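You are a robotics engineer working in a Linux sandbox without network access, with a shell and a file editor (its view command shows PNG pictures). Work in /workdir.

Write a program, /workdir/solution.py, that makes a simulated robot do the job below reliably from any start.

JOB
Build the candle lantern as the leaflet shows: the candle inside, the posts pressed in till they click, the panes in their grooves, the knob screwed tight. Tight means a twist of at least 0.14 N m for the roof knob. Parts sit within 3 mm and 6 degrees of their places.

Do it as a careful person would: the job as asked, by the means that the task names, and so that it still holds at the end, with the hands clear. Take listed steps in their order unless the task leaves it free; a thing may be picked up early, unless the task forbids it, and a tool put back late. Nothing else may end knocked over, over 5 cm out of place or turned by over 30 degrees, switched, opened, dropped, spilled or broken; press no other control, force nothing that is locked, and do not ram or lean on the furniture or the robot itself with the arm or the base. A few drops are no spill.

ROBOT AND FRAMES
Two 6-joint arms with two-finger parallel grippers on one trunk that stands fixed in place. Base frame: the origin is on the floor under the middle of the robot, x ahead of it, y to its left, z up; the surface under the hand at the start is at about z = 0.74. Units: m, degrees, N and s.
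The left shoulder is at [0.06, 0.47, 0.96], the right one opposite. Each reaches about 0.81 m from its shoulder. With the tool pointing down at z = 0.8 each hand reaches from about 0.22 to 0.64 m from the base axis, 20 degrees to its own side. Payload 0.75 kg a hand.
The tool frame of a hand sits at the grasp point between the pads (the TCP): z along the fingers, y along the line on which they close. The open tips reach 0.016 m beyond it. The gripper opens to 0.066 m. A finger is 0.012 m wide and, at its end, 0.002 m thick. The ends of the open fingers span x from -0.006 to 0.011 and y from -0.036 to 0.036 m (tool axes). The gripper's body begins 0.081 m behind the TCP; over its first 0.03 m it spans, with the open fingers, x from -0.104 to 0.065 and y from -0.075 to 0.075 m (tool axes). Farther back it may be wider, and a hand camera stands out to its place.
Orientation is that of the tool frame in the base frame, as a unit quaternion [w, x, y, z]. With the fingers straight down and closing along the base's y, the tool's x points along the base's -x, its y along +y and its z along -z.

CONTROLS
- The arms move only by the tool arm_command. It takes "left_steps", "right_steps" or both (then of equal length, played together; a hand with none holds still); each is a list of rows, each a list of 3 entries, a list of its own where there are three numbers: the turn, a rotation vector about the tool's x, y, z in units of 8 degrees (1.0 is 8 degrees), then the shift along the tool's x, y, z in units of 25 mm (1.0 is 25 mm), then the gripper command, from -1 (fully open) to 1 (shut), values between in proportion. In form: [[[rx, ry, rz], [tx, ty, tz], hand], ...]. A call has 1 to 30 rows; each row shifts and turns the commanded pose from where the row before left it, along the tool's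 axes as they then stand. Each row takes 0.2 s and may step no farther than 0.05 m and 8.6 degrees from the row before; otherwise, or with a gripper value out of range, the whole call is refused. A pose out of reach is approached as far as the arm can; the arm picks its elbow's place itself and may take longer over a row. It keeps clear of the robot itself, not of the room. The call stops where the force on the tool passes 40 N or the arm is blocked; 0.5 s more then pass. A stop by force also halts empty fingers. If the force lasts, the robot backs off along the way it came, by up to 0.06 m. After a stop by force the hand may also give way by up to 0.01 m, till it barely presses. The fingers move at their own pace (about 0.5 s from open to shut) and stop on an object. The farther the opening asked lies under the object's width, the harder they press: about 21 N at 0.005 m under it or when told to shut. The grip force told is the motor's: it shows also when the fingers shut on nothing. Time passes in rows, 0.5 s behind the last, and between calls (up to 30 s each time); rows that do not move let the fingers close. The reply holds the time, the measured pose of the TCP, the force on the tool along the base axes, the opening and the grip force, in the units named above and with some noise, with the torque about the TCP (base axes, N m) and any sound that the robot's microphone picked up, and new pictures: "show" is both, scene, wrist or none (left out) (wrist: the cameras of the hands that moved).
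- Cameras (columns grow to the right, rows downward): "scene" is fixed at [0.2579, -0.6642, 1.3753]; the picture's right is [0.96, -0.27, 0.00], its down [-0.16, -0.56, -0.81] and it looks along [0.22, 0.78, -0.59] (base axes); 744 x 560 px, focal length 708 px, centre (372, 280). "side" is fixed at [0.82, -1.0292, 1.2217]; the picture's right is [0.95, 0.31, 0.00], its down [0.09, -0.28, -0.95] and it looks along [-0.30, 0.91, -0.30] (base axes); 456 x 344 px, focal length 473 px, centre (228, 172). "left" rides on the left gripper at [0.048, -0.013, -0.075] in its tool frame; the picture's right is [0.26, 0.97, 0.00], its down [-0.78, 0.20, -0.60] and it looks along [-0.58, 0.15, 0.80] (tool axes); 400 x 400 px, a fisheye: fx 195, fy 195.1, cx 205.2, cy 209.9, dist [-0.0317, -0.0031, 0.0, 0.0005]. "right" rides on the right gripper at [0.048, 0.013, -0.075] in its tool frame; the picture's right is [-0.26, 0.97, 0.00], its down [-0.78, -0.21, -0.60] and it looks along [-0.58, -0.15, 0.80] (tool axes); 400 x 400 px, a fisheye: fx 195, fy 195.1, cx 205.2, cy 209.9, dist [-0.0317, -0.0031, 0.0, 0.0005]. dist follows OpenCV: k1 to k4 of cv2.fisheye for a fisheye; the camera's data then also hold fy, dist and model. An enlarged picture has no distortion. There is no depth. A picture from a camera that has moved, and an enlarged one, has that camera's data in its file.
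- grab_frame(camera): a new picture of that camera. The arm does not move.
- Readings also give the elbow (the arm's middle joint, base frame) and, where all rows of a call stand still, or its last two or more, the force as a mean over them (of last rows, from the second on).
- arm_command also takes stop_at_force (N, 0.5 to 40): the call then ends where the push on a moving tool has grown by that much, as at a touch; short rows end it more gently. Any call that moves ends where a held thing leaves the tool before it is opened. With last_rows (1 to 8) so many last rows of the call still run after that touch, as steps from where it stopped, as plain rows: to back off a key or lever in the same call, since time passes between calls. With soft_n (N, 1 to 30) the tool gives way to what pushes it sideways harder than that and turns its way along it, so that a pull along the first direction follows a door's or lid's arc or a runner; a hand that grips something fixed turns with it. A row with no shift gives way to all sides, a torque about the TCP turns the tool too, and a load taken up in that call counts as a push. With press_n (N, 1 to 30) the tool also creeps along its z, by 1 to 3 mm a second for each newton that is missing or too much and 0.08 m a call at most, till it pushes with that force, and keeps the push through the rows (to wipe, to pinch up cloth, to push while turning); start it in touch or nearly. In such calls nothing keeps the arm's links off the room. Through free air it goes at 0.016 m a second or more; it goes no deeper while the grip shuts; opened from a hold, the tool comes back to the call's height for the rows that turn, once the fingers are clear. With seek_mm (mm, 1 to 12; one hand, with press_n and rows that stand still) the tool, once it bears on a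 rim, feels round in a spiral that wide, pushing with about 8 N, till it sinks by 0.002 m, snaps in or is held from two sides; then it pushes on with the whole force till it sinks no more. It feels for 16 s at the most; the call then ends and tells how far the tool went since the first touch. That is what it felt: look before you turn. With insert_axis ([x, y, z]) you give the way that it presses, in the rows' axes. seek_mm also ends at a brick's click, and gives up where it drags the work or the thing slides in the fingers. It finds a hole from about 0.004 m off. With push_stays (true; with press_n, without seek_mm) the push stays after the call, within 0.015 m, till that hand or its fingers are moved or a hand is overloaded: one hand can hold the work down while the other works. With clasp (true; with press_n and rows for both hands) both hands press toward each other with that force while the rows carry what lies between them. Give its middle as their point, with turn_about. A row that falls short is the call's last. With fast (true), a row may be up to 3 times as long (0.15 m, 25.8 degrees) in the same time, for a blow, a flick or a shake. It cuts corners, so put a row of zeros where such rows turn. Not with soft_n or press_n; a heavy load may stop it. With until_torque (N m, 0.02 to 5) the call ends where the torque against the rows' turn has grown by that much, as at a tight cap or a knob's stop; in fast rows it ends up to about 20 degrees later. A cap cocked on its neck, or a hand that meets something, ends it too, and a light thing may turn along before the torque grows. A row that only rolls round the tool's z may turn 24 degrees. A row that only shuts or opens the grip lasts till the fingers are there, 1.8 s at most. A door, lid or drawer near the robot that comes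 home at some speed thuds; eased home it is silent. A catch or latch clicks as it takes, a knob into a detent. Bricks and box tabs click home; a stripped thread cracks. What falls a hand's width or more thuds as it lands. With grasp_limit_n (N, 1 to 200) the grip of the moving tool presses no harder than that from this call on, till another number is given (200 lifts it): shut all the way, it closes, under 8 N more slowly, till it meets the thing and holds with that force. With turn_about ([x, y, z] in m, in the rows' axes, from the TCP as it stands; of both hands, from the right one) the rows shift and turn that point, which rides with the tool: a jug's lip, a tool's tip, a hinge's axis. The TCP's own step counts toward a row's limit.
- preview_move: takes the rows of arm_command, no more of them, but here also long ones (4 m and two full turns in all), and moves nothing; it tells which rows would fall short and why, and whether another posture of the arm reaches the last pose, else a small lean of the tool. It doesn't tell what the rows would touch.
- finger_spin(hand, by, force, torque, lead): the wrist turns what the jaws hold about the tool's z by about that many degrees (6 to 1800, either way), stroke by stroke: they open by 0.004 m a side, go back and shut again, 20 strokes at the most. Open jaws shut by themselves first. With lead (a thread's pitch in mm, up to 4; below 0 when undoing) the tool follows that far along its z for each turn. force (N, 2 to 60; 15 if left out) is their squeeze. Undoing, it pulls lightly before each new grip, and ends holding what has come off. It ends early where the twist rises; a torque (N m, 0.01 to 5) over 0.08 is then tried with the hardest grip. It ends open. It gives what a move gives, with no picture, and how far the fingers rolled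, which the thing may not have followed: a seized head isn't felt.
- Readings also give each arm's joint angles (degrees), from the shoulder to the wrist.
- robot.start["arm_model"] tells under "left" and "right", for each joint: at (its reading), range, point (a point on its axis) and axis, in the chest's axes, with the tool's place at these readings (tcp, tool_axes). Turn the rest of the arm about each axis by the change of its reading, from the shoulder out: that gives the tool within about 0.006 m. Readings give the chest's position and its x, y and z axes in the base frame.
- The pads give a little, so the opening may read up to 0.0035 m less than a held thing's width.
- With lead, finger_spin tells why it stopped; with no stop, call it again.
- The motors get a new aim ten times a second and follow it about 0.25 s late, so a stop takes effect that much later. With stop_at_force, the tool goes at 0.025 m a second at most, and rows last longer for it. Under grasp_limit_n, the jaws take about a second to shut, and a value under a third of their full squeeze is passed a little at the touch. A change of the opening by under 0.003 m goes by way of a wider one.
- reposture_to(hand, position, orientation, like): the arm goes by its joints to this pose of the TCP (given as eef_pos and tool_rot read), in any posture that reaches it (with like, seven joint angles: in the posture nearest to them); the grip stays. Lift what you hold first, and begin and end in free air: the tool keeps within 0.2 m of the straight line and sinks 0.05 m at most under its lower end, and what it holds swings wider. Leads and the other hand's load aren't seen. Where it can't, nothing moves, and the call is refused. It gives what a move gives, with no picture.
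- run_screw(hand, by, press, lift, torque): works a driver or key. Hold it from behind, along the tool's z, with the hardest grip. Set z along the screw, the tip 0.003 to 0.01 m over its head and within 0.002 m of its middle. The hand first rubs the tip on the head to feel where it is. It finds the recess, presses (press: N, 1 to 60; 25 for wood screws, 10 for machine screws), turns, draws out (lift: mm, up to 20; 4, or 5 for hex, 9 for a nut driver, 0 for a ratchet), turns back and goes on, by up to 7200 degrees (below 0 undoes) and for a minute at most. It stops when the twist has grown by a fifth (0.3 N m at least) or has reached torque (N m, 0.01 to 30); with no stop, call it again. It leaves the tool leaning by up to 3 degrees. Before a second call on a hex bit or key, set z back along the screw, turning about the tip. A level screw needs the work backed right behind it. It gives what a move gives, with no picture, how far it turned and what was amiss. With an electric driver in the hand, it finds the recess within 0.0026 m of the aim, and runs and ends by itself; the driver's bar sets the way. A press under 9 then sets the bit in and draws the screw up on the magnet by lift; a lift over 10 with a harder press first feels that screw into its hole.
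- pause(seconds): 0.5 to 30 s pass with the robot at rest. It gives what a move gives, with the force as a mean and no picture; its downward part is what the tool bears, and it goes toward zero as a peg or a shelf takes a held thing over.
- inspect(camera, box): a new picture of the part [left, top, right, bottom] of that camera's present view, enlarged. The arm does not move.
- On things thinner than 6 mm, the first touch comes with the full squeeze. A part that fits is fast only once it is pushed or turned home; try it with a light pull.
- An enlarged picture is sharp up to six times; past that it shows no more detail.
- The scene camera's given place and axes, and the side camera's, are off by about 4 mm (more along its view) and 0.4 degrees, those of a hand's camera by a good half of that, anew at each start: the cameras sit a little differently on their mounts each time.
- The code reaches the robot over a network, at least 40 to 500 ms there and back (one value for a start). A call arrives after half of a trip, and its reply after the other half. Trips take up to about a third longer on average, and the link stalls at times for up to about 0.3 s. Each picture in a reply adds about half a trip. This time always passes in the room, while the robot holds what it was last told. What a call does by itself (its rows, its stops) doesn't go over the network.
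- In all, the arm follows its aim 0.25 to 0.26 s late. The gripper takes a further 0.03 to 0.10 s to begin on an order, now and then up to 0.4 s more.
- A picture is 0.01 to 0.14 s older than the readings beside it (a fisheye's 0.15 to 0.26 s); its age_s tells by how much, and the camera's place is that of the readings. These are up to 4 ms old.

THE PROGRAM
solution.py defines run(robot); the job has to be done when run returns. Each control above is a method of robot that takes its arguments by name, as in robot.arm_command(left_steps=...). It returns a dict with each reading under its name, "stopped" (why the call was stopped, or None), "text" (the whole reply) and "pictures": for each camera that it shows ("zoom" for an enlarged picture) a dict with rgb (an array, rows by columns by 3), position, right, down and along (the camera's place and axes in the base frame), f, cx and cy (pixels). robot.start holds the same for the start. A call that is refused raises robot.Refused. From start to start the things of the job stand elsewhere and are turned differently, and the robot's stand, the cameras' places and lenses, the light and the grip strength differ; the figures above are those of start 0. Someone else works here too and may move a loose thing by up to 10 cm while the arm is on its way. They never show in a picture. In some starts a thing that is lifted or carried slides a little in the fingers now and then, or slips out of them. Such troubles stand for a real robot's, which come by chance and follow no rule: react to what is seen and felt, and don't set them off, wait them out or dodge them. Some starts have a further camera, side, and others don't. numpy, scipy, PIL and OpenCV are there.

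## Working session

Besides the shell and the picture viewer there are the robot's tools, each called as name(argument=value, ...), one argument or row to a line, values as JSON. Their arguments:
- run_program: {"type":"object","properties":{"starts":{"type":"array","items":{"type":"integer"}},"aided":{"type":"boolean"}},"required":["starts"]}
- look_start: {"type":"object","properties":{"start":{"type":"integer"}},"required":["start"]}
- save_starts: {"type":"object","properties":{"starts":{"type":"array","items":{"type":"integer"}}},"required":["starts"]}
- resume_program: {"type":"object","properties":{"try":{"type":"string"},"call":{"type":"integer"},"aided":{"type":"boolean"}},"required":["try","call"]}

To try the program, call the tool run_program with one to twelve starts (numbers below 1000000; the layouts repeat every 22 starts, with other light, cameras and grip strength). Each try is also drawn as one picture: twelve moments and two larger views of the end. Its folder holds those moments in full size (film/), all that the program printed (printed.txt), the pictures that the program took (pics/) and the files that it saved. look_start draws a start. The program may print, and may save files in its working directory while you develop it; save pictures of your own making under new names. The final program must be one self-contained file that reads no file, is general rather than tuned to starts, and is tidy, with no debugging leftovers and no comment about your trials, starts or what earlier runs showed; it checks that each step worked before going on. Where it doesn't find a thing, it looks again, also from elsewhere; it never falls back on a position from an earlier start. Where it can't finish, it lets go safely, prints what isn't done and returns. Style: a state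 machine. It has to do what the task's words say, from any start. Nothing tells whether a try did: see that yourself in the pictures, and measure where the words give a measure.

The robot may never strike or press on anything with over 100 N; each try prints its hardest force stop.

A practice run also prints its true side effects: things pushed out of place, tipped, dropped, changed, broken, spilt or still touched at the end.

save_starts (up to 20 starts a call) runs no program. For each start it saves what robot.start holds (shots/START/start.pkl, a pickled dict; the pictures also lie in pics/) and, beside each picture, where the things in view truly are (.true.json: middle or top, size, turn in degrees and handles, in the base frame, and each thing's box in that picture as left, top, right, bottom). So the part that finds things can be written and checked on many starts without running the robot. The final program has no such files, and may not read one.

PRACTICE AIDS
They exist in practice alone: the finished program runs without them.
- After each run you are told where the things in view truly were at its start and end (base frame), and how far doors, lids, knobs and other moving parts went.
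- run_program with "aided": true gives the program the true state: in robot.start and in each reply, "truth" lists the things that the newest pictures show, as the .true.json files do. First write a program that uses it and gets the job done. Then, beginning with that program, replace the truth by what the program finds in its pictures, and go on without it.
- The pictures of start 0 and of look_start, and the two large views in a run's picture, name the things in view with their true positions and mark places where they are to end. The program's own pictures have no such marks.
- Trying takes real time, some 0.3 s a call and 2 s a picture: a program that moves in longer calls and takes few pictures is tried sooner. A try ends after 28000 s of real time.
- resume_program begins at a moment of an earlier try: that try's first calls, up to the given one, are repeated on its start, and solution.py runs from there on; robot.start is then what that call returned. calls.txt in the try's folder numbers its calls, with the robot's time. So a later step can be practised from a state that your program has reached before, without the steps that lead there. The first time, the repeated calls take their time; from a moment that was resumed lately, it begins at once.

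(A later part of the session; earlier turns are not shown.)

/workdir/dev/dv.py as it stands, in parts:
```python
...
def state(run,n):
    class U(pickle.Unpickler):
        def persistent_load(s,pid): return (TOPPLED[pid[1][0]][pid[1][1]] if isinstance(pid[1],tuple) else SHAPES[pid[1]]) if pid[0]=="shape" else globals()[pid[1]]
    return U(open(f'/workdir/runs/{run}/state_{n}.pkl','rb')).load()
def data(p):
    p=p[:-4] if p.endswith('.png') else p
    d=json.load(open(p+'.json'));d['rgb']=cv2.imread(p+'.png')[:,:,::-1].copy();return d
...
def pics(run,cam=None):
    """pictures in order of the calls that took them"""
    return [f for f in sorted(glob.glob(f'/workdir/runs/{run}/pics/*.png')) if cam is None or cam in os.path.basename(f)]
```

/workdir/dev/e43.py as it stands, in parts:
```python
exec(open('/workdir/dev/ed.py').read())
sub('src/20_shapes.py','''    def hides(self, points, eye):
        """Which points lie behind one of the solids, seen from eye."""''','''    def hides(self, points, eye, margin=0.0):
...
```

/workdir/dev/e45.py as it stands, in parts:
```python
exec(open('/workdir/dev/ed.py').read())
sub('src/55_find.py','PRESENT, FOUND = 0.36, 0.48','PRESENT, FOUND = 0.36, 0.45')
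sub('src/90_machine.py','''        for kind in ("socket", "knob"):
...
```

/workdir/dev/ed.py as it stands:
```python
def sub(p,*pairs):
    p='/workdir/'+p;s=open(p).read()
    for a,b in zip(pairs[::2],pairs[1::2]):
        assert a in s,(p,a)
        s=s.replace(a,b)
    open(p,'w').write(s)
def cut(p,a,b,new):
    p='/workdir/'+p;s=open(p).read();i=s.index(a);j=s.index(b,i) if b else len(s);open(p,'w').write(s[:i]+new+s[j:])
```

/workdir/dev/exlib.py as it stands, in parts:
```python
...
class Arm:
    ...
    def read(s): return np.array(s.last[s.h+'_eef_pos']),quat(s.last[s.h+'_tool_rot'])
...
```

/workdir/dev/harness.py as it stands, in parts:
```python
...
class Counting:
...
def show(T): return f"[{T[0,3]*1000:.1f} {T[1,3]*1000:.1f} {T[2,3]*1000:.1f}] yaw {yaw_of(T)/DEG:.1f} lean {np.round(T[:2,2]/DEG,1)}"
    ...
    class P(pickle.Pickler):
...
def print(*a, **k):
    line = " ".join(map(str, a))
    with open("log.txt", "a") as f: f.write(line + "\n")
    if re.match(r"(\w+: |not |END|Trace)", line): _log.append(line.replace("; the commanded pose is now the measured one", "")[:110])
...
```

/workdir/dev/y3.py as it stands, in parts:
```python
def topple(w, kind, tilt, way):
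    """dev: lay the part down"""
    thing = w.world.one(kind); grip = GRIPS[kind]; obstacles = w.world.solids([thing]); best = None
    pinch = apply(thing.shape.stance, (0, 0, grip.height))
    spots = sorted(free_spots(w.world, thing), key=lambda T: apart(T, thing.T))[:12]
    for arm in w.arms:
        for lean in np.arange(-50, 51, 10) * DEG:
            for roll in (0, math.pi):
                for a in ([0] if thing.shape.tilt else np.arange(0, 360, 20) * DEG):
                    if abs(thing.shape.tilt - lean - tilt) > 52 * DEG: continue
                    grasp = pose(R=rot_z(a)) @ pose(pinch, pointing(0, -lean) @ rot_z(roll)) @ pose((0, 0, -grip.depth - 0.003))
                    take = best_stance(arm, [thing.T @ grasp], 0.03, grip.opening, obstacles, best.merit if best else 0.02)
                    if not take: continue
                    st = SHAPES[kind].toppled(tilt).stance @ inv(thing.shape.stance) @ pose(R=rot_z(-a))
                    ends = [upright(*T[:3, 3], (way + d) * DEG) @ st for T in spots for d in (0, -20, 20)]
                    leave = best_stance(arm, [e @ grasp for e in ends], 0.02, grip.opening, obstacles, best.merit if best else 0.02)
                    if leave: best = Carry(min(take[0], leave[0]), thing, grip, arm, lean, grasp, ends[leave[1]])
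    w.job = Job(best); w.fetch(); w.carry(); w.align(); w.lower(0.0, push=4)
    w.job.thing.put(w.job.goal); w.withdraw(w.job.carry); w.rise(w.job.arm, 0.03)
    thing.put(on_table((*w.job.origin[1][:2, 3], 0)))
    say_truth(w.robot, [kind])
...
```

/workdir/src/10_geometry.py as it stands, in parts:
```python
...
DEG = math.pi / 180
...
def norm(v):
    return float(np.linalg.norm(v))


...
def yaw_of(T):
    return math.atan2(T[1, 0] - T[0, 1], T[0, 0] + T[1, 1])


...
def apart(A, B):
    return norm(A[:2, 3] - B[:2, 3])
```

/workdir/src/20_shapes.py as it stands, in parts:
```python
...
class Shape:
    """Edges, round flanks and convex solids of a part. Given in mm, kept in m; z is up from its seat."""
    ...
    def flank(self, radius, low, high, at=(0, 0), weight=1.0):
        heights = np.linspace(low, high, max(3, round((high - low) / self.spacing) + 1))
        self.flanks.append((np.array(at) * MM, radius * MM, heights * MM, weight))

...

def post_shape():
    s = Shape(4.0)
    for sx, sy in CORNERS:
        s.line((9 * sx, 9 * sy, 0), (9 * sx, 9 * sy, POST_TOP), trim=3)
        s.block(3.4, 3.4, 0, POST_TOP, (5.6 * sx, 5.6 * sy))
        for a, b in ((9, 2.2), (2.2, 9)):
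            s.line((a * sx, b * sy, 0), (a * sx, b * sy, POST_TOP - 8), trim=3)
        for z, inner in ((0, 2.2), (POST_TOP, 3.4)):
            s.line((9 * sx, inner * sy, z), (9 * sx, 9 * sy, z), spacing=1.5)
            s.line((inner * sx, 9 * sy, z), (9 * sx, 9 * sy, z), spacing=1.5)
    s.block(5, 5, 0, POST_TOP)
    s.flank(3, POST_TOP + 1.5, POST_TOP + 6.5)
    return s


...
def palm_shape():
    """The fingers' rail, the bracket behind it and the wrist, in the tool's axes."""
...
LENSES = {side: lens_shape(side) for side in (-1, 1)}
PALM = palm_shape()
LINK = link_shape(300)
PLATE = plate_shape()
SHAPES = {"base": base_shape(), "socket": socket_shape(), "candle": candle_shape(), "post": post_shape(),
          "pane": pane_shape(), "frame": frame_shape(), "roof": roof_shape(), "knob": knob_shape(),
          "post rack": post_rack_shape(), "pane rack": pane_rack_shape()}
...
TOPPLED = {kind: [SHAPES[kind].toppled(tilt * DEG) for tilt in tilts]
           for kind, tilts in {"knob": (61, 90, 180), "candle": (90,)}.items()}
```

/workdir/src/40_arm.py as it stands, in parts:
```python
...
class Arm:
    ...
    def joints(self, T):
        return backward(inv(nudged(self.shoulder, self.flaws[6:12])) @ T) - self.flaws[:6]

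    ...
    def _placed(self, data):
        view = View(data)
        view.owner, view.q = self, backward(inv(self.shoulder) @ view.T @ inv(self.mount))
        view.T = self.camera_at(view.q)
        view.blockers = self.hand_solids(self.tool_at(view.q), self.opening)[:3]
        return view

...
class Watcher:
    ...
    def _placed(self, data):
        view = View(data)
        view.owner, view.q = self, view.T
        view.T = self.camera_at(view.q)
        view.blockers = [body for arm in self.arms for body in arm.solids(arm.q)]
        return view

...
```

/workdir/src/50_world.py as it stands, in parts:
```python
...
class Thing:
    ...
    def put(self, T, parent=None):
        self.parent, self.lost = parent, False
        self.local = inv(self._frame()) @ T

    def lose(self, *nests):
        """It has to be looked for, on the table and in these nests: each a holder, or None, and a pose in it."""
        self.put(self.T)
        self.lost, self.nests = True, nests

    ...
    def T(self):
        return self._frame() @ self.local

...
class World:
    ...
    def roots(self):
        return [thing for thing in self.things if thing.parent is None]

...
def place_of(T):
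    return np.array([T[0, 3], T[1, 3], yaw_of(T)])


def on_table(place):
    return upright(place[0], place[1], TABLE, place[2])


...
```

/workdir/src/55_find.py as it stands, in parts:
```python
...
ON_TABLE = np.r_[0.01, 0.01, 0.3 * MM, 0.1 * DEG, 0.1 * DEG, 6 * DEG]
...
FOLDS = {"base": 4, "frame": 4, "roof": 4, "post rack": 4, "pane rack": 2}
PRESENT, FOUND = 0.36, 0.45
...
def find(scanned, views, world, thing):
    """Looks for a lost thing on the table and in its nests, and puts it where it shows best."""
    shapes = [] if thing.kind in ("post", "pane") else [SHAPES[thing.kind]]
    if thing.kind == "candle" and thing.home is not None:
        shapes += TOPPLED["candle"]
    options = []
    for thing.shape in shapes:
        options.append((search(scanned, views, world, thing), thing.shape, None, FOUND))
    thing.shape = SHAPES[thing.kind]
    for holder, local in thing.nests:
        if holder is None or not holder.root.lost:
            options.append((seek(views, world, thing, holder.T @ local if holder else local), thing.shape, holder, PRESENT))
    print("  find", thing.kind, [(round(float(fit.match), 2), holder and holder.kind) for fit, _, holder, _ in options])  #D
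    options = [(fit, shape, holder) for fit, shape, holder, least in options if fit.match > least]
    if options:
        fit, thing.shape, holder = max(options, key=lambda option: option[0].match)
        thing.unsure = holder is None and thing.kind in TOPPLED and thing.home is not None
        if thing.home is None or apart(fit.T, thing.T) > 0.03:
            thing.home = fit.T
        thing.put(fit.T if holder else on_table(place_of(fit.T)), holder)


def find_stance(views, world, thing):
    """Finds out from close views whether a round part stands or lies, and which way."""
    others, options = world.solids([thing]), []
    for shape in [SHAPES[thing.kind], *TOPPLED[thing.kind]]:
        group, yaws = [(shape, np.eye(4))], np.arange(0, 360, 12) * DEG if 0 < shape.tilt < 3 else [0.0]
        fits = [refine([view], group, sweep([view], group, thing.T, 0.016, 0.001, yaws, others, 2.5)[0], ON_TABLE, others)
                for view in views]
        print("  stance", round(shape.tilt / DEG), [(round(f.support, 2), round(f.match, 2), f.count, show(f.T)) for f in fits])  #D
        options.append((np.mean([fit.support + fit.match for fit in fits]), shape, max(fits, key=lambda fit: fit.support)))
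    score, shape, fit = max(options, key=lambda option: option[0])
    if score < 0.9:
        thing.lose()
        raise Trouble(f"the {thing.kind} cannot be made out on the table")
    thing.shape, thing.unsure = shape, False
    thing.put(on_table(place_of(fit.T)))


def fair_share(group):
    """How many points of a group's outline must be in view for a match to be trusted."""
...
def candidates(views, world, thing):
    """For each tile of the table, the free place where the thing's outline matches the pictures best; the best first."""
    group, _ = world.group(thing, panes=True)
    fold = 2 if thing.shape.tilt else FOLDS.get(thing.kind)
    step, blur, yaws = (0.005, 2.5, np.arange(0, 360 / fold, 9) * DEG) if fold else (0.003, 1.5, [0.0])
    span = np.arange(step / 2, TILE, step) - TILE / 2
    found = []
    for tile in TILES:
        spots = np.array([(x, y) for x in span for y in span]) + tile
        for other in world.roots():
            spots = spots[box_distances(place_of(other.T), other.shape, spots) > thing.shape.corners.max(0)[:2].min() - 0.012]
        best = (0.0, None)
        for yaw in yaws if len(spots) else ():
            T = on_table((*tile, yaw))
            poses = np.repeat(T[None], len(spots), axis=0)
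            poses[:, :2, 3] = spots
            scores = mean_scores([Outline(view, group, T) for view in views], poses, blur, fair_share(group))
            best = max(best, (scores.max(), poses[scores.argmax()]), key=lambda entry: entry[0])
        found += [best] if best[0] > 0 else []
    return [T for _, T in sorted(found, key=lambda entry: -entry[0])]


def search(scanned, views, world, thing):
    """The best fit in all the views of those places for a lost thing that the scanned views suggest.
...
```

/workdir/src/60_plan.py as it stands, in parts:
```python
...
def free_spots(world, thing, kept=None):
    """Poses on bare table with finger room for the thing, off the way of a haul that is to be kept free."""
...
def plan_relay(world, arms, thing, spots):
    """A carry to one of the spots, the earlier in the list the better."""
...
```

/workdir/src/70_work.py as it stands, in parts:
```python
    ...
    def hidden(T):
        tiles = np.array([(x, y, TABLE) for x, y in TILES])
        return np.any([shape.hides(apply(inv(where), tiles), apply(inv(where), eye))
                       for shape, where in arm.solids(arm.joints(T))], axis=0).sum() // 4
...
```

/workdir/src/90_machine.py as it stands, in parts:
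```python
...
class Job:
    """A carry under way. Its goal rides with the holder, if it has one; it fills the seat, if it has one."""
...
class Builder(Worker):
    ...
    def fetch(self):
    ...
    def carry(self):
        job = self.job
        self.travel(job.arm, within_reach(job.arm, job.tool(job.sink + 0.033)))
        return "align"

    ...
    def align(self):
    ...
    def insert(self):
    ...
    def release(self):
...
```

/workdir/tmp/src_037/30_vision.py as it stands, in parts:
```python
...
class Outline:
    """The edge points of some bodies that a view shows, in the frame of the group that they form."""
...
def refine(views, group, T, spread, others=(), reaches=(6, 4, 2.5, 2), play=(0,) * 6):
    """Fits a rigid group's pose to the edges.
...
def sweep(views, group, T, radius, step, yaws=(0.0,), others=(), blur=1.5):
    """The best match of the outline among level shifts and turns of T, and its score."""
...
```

View /workdir/tmp/a.png

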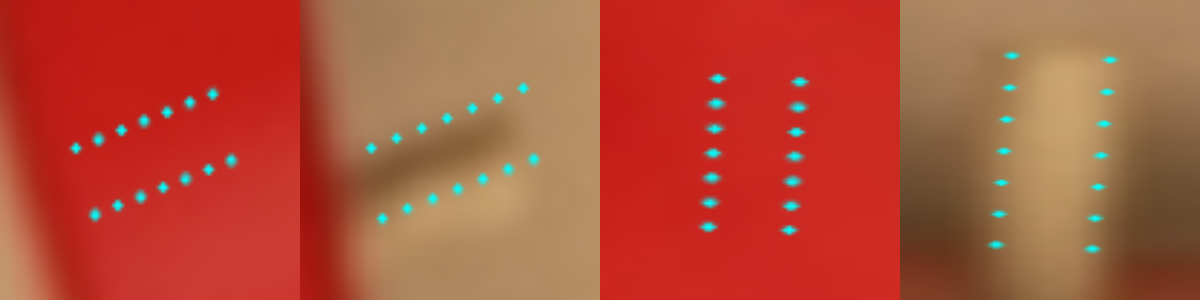

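```bash
cd /workdir && cat > tmp/e.py <<'EOF'
exec(open('/workdir/dev/ed.py').read())
sub('src/20_shapes.py','''def post_shape():''','''def wick_shape():
    s = Shape(0.7)
    s.flank(0.8, 63.5, 68)
    return s


def post_shape():''','''PALM = palm_shape()
''','''PALM = palm_shape()
WICK = wick_shape()
''')
sub('src/55_find.py','''def find_stance(''','''def wick_score(view, shape, T):
    """How clearly the view shows a wick on a lying candle's top; middling as far as that is hidden."""
    wick, body = [(WICK, shape.stance)], [(shape, T)]
    share = len(Outline(view, wick, T, body)) / max(1, len(Outline(view, wick, T)))
    print("  wick", round(share, 2), round(sweep([view], wick, T, 0.002, 0.0003, others=body, blur=1)[1], 2))  #D
    return share * sweep([view], wick, T, 0.002, 0.0003, others=body, blur=1)[1] + (1 - share) * 0.25


def find_stance(''','''    thing.put(on_table(place_of(fit.T)))


def fair''','''    ways = [on_table(place_of(fit.T) + (0, 0, half)) for half in (0, math.pi)]
    lying_candle = thing.kind == "candle" and shape.tilt
    thing.put(max(ways, key=lambda T: sum(wick_score(view, shape, T) for view in views)) if lying_candle else ways[0])


def fair''','''[(round(f.support, 2), round(f.match, 2), f.count, show(f.T)) for f in fits]''','''["%.2f/%.2f %.0f" % (f.support, f.match, yaw_of(f.T) / DEG) for f in fits]''')
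sub('dev/y3.py','''    w.job = Job(best); w.fetch()''','''    if best is None:
        w.job = Job(plan_relay(w.world, w.arms, thing, sorted(free_spots(w.world, thing), key=lambda T: norm(T[:2, 3] - (0.33, -0.13))))); w.fetch(); w.carry(); w.align(); w.insert(); w.release()
        return topple(w, kind, tilt, way + 30)
    w.job = Job(best); w.fetch()''')
EOF
python3 tmp/e.py;python3 build.py dev/y3.py 037_start77 72
```

```text
(no output)
```

resume_program(
  try="037_start77",
  call=72,
  aided=true,
)

```text
start 77: the program ran to its end; ended at 1035 s after 379 calls; force stops 0; side effects: none; picture: runs/042_start77/film.png
truly, at the start (base frame, m): lantern base middle [0.497, 0.036, 0.752], turned 17.0 degrees; candle socket middle [0.289, 0.06, 0.748], turned -154.0 degrees; red pillar candle middle [0.343, -0.07, 0.771], turned -114.0 degrees; amber glass pane middle [0.475, 0.251, 0.796], turned -109.0 degrees; amber glass pane middle [0.515, 0.237, 0.796], turned -109.0 degrees; amber glass pane middle [0.553, 0.224, 0.796], turned -109.0 degrees; amber glass pane middle [0.588, 0.212, 0.796], turned -109.0 degrees; top frame middle [0.445, -0.157, 0.746], turned -86.0 degrees; lantern roof middle [0.585, -0.137, 0.772], turned -86.0 degrees; lantern post middle [0.32, 0.267, 0.809], turned -109.0 degrees; lantern post middle [0.301, 0.211, 0.809], turned -109.0 degrees; lantern post middle [0.377, 0.247, 0.809], turned -109.0 degrees; lantern post middle [0.357, 0.191, 0.809], turned -109.0 degrees; roof knob middle [0.621, 0.056, 0.751], turned 113.0 degrees; post rack middle [0.339, 0.229, 0.75], turned -109.0 degrees; pane rack middle [0.533, 0.231, 0.752], turned -109.0 degrees
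truly, at the end (base frame, m): lantern base middle [0.407, 0.079, 0.752], turned 17.0 degrees; candle socket middle [0.289, 0.06, 0.748], turned -154.0 degrees; red pillar candle middle [0.311, -0.197, 0.771], turned -162.0 degrees; amber glass pane middle [0.475, 0.251, 0.796], turned -109.0 degrees; amber glass pane middle [0.515, 0.237, 0.796], turned -109.0 degrees; amber glass pane middle [0.553, 0.224, 0.796], turned -109.0 degrees; amber glass pane middle [0.588, 0.212, 0.796], turned -109.0 degrees; top frame middle [0.445, -0.157, 0.746], turned -86.0 degrees; lantern roof middle [0.585, -0.137, 0.772], turned -86.0 degrees; lantern post middle [0.32, 0.267, 0.809], turned -109.0 degrees; lantern post middle [0.301, 0.211, 0.809], turned -109.0 degrees; lantern post middle [0.377, 0.247, 0.809], turned -109.0 degrees; lantern post middle [0.357, 0.191, 0.809], turned -109.0 degrees; roof knob middle [0.575, -0.249, 0.751], turned -62.0 degrees; folded blue t-shirt middle [0.461, -0.399, 0.771], turned -91.0 degrees; folded blue t-shirt middle [0.473, -0.391, 0.75], turned -91.0 degrees
END filled 0 calls 451 t 1033.7 cpu 55
```

```bash
cd /workdir && grep -vE "review|other|settle|hold |slid|^--|^==|seek|search|pinch|lower|track" runs/042_start77/log.txt | sed 's/np.float64//g; s/ lean \[[^]]*\]//g; s/ 740.[0-9]//g' | cut -c1-170
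```

```text
#### TOPPLE candle 90 200
  plan candle table 0.7 right [344.5 -71.5 780.8] yaw -90.9 -> [351.2 -60.3 762.9] yaw -0.0
   TRUE red pillar candle [0.36, -0.062, 0.759] -90.0 tilt 90 [0.733, 0.785]
  !!TRUTH candle d=17 dz=-7 tilt=90 at [0.36, -0.062, 0.759]
  find candle [(0.44, None), (0.74, None), (0.23, None), (0.62, None)]
  !!TRUTH candle d=2 dz=-7 tilt=90 at [0.36, -0.062, 0.759]
  stance 0 ['0.37/0.22 0', '0.27/0.16 0']
  stance 90 ['0.68/0.70 1', '0.67/0.63 0']
  wick 0.43 0.42
  wick 0.0 0.0
  wick 1.0 0.45
  wick 1.0 0.74
  plan candle table 0.9 right [352.6 -60.2 762.8] yaw 0.5 -> [312.7 -192.7 779.6] yaw -82.0
  stance 0 ['0.90/0.69 -0', '0.80/0.66 0']
  stance 90 ['0.27/0.36 84', '0.33/0.31 -10']
#### TOPPLE knob 70 20
  plan knob table 0.28 left [619.9 62.0 760.6] yaw -45.1 -> [330.8 -84.3 760.6] yaw -25.1
  plan knob table 0.82 left [334.3 -82.7 762.9] yaw -25.2 -> [318.5 -38.2 763.9] yaw 70.0
   TRUE roof knob [0.314, -0.051, 0.753] -148.0 tilt 60 [0.732, 0.774]
  !!TRUTH knob d=44 dz=-8 tilt=60 at [0.314, -0.051, 0.753]
  find knob [(0.48, None), (0.24, None), (0.49, None)]
  !!TRUTH knob d=8 dz=-8 tilt=60 at [0.314, -0.051, 0.753]
  stance 0 ['0.47/0.37 153', '0.36/0.35 151']
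  stance 61 ['0.52/0.33 -67', '0.76/0.51 71']
  stance 90 ['0.43/0.34 176', '0.44/0.38 65']
  stance 180 ['0.45/0.37 150', '0.49/0.35 151']
  plan knob table 0.94 left [317.5 -42.8 763.6] yaw -108.6 -> [279.3 -20.4 763.1] yaw 63.7
  stance 0 ['0.88/0.67 -1', '0.83/0.64 -0']
  stance 61 ['0.39/0.42 -92', '0.38/0.38 -168']
  stance 90 ['0.30/0.35 84', '0.32/0.35 22']
  stance 180 ['0.39/0.48 -1', '0.53/0.54 -0']
#### TOPPLE candle 90 60
  plan candle table 0.83 right [313.6 -190.0 780.2] yaw 144.6 -> [286.7 -191.7 763.5] yaw 60.0
   TRUE red pillar candle [0.278, -0.2, 0.759] 150.0 tilt 90 [0.737, 0.782]
  !!TRUTH candle d=35 dz=-3 tilt=90 at [0.278, -0.2, 0.759]
  find candle [(0.41, None), (0.72, None), (0.24, None), (0.69, None)]
  !!TRUTH candle d=2 dz=-3 tilt=90 at [0.278, -0.2, 0.759]
  stance 0 ['0.36/0.31 57', '0.33/0.18 57']
  stance 90 ['0.67/0.71 59', '0.59/0.71 60']
  wick 0.0 0.0
  wick 0.0 0.0
  wick 1.0 0.0
  wick 1.0 0.1
  plan candle table 0.84 right [284.6 -190.4 762.8] yaw 59.5 -> [293.2 -112.6 779.6] yaw 107.2
  stance 0 ['0.95/0.70 -0', '0.89/0.70 0']
  stance 90 ['0.35/0.33 88', '0.28/0.33 -4']
#### TOPPLE knob 90 -100
  plan knob table 0.41 right [286.0 -27.2 762.9] yaw -0.5 -> [337.6 -178.3 760.6] yaw 100.0
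   TRUE roof knob [0.335, -0.167, 0.754] -170.0 tilt 90 [0.735, 0.773]
  !!TRUTH knob d=151 dz=-5 tilt=90 at [0.335, -0.167, 0.754]
  find knob [(0.44, None), (0.17, None), (0.45, None)]
  !!TRUTH knob d=11 dz=-5 tilt=90 at [0.335, -0.167, 0.754]
  stance 0 ['0.44/0.36 100', '0.37/0.32 100']
  stance 61 ['0.41/0.36 -90', '0.36/0.32 -109']
  stance 90 ['0.77/0.50 -80', '0.48/0.43 -80']
  stance 180 ['0.29/0.35 100', '0.48/0.38 100']
  plan knob table 0.77 right [338.6 -174.4 761.2] yaw -79.8 -> [573.8 -252.1 763.5] yaw 73.4
  stance 0 ['0.84/0.65 -3', '0.83/0.57 -0']
  stance 61 ['0.35/0.44 -132', '0.41/0.39 139']
  stance 90 ['0.30/0.37 48', '0.40/0.33 -38']
  stance 180 ['0.40/0.49 -3', '0.61/0.51 -0']
#### TOPPLE candle 90 -60
  plan candle table 0.88 right [294.0 -111.7 780.2] yaw -75.1 -> [326.7 -88.9 763.5] yaw 120.0
   TRUE red pillar candle [0.321, -0.081, 0.759] 31.0 tilt 90 [0.737, 0.782]
  !!TRUTH candle d=39 dz=-3 tilt=90 at [0.321, -0.081, 0.759]
  find candle [(0.49, None), (0.84, None), (0.22, None), (0.66, None)]
  !!TRUTH candle d=3 dz=-3 tilt=90 at [0.321, -0.081, 0.759]
  stance 0 ['0.36/0.28 121', '0.25/0.20 121']
  stance 90 ['0.86/0.67 121', '0.83/0.71 -60']
  wick 0.0 0.0
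  wick 1.0 0.03
  wick 1.0 0.49
  wick 0.29 0.0
  plan candle table 0.81 right [328.2 -89.1 763.2] yaw 120.6 -> [312.6 -191.6 782.4] yaw -82.0
  stance 0 ['0.87/0.67 -0', '0.79/0.67 0']
  stance 90 ['0.27/0.35 80', '0.35/0.29 -13']
END filled 0 calls 451 t 1033.7 cpu 55
```

```bash
cd /workdir && cat > tmp/e.py <<'EOF'
exec(open('/workdir/dev/ed.py').read())
sub('src/20_shapes.py','(61, 90, 180)','(90, 61, 180)')
sub('src/55_find.py','''    shapes = [] if thing.kind in ("post", "pane") else [SHAPES[thing.kind]]
    if thing.kind == "candle" and thing.home is not None:
        shapes += TOPPLED["candle"]
    options = []
    for thing.shape in shapes:
        options.append((search(scanned, views, world, thing), thing.shape, None, FOUND))
''','''    may_lie, options = thing.kind in TOPPLED and thing.home is not None, []
    if thing.kind not in ("post", "pane"):
        for shape in [SHAPES[thing.kind]] + (TOPPLED[thing.kind][:1] if may_lie else []):
            thing.shape = shape
            options.append((search(scanned, views, world, thing), shape, None, PRESENT if may_lie else FOUND))
''','holder is None and thing.kind in TOPPLED and thing.home is not None','may_lie and holder is None',
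'''    fold = 2 if thing.shape.tilt else FOLDS.get(thing.kind)
    step, blur, yaws = (0.005, 2.5, np.arange(0, 360 / fold, 9) * DEG) if fold else (0.003, 1.5, [0.0])
''','''    if thing.kind in FOLDS:
        step, blur, yaws = 0.005, 2.5, np.arange(0, 360 / FOLDS[thing.kind], 9) * DEG
    else:
        step, blur, yaws = 0.003, 1.5, np.arange(0, 360, 24) * DEG if thing.shape.tilt else [0.0]
''')
cut('src/55_find.py','''        group, yaws = [(shape, np.eye(4))], np.arange(0, 360, 12)''','''    score, shape, fit = max''','''        group = [(shape, np.eye(4))]
        for yaw in np.arange(0, 360, 15) * DEG if 0 < shape.tilt < 3 else [0.0]:
            fits = [refine([view], group, sweep([view], group, thing.T, 0.016, 0.001, [yaw], others, 2.5)[0], ON_TABLE, others)
                    for view in views]
            options.append((np.mean([fit.support + fit.match for fit in fits]), shape, max(fits, key=lambda fit: fit.support)))
        print("  stance", round(shape.tilt / DEG), max((round(float(s), 2), round(yaw_of(f.T) / DEG)) for s, o, f in options if o is shape))  #D
''')
EOF
python3 tmp/e.py; cat > dev/k5.py <<'EOF'
__name__='x';exec(open('/workdir/dev/h2.py').read())
import time
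R='042_start77';log=open(f'runs/{R}/log.txt').read()
calls=[l.split() for l in open(f'/workdir/runs/{R}/calls.txt')];ns=[int(c[0]) for c in calls if c[-1] in('grab_frame','inspect')]
ps=[p for p in pics(R) if not os.path.basename(p).startswith('000')];print(len(ns),len(ps));P=dict(zip(ns[::-1],ps[::-1]))
for m in re.finditer(r'== state (\d+) (recover|decide)',log):
    n=int(m[1]);w=state(R,n);th=w.job and w.job.thing
    def placed(k):
        d=data(P[k])
        if 'left' in P[k] or 'right' in P[k]: return w.arms['right' in P[k]]._placed(d)
    if m[2]=='recover':
        ks=[k for k in sorted(P) if n<k];z=[k for k in ks if 'zoom' in P[k]][0];hs=[k for k in ks if k>z and ('left' in P[k] or 'right' in P[k])][:6]
        for a in w.arms: a.q=a.joints(w.rests[a])
        views=[w.scene._placed(data(P[z]))]+[placed(k) for k in hs];th.lose();t0=time.time();find(views[::2],views,w.world,th);print('%.0fs'%(time.time()-t0))
    elif n>72:
        th=[t for t in w.world.roots() if t.unsure or t.shape.tilt]
        if th:
            th=th[0];zs=[k for k in sorted(P) if k>n and 'zoom' in P[k]][:2];arm=min(w.arms,key=lambda a:apart(th.T,a.shoulder));vs=[]
            for k in zs:
                v=arm._placed(data(P[k]));vs.append(v)
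            t0=time.time();find_stance(vs,w.world,th);print('%.0fs'%(time.time()-t0))
EOF
python3 dev/k5.py | grep -v wick | cut -c1-150
```

```text
165 141
  search candle 0.44/0.41 [233.0 -93.8 740.0] yaw 0.0 lean [-0. -0.]
  search candle 0.74/0.49 [361.8 -60.6 739.8] yaw 0.5 lean [-0. -0.]
  find candle [(0.44, None), (0.74, None)]
14s
  stance 0 (0.52, 0)
  stance 90 (1.4, -180)
1s
  stance 0 (1.53, 0)
  stance 90 (0.59, 60)
1s
  search knob 0.48/0.34 [321.7 -58.0 740.0] yaw -0.0 lean [-0. -0.]
  search knob 0.49/0.38 [318.6 -51.9 740.0] yaw 117.9 lean [ 0. -0.]
  find knob [(0.48, None), (0.49, None)]
15s
  stance 0 (0.77, 153)
  stance 90 (0.78, -5)
  stance 61 (1.21, 71)
  stance 180 (0.83, 151)
2s
  stance 0 (1.51, -1)
  stance 90 (0.68, 107)
  stance 61 (0.8, -119)
  stance 180 (0.97, 0)
2s
  search candle 0.41/0.41 [258.5 -120.9 740.0] yaw 0.0 lean [-0. -0.]
  search candle 0.71/0.48 [280.5 -197.8 740.0] yaw -120.6 lean [0. 0.]
  find candle [(0.41, None), (0.71, None)]
14s
  stance 0 (0.59, 57)
  stance 90 (1.4, -120)
1s
  stance 0 (1.62, 0)
  stance 90 (0.69, -29)
1s
  search knob 0.44/0.34 [341.3 -172.8 740.0] yaw 0.0 lean [ 0. -0.]
  search knob 0.41/0.39 [336.9 -168.0 740.1] yaw 120.9 lean [ 0. -0.]
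  find knob [(0.44, None), (0.41, None)]
15s
  stance 0 (0.74, 100)
  stance 90 (1.09, -80)
  stance 61 (0.77, -70)
  stance 180 (0.75, 100)
2s
  stance 0 (1.45, -3)
  stance 90 (0.74, -2)
  stance 61 (0.83, 137)
  stance 180 (1.0, 0)
2s
  search candle 0.49/0.43 [329.4 -88.9 740.0] yaw 1.0 lean [0. 0.]
  search candle 0.84/0.54 [323.5 -80.6 739.7] yaw 120.6 lean [ 0. -0.]
  find candle [(0.49, None), (0.84, None)]
14s
  stance 0 (0.54, 121)
  stance 90 (1.51, 121)
1s
  stance 0 (1.5, 0)
  stance 90 (0.56, 177)
1s
```

```bash
cd /workdir && python3 build.py dev/y2.py && wc -l solution.py && ls runs | tail -5 && cat build.py
```

```text
2453 solution.py
038_start80
039_start76
040_start76
041_start77
042_start77
"""build.py [experiment.py [run_dir call]] : writes solution.py"""
import glob,sys,base64
s=''.join(open(f).read() for f in sorted(glob.glob('/workdir/src/*.py')))
if len(sys.argv)>1:
    s+=open('/workdir/dev/harness.py').read()
    if len(sys.argv)>2:
        s+="import base64\nSTATE=base64.b64decode(%r)\nCALL=%s\n"%(base64.b64encode(open(f'/workdir/runs/{sys.argv[2]}/state_{sys.argv[3]}.pkl','rb').read()),sys.argv[3])
    else: s+="STATE=None\nCALL=0\n"
    s+=open(sys.argv[1]).read()
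if len(sys.argv)==1: s=''.join(l for l in s.splitlines(True) if not l.rstrip().endswith('#D'))
compile(s,'solution.py','exec')
open('/workdir/solution.py','w').write(s)
```

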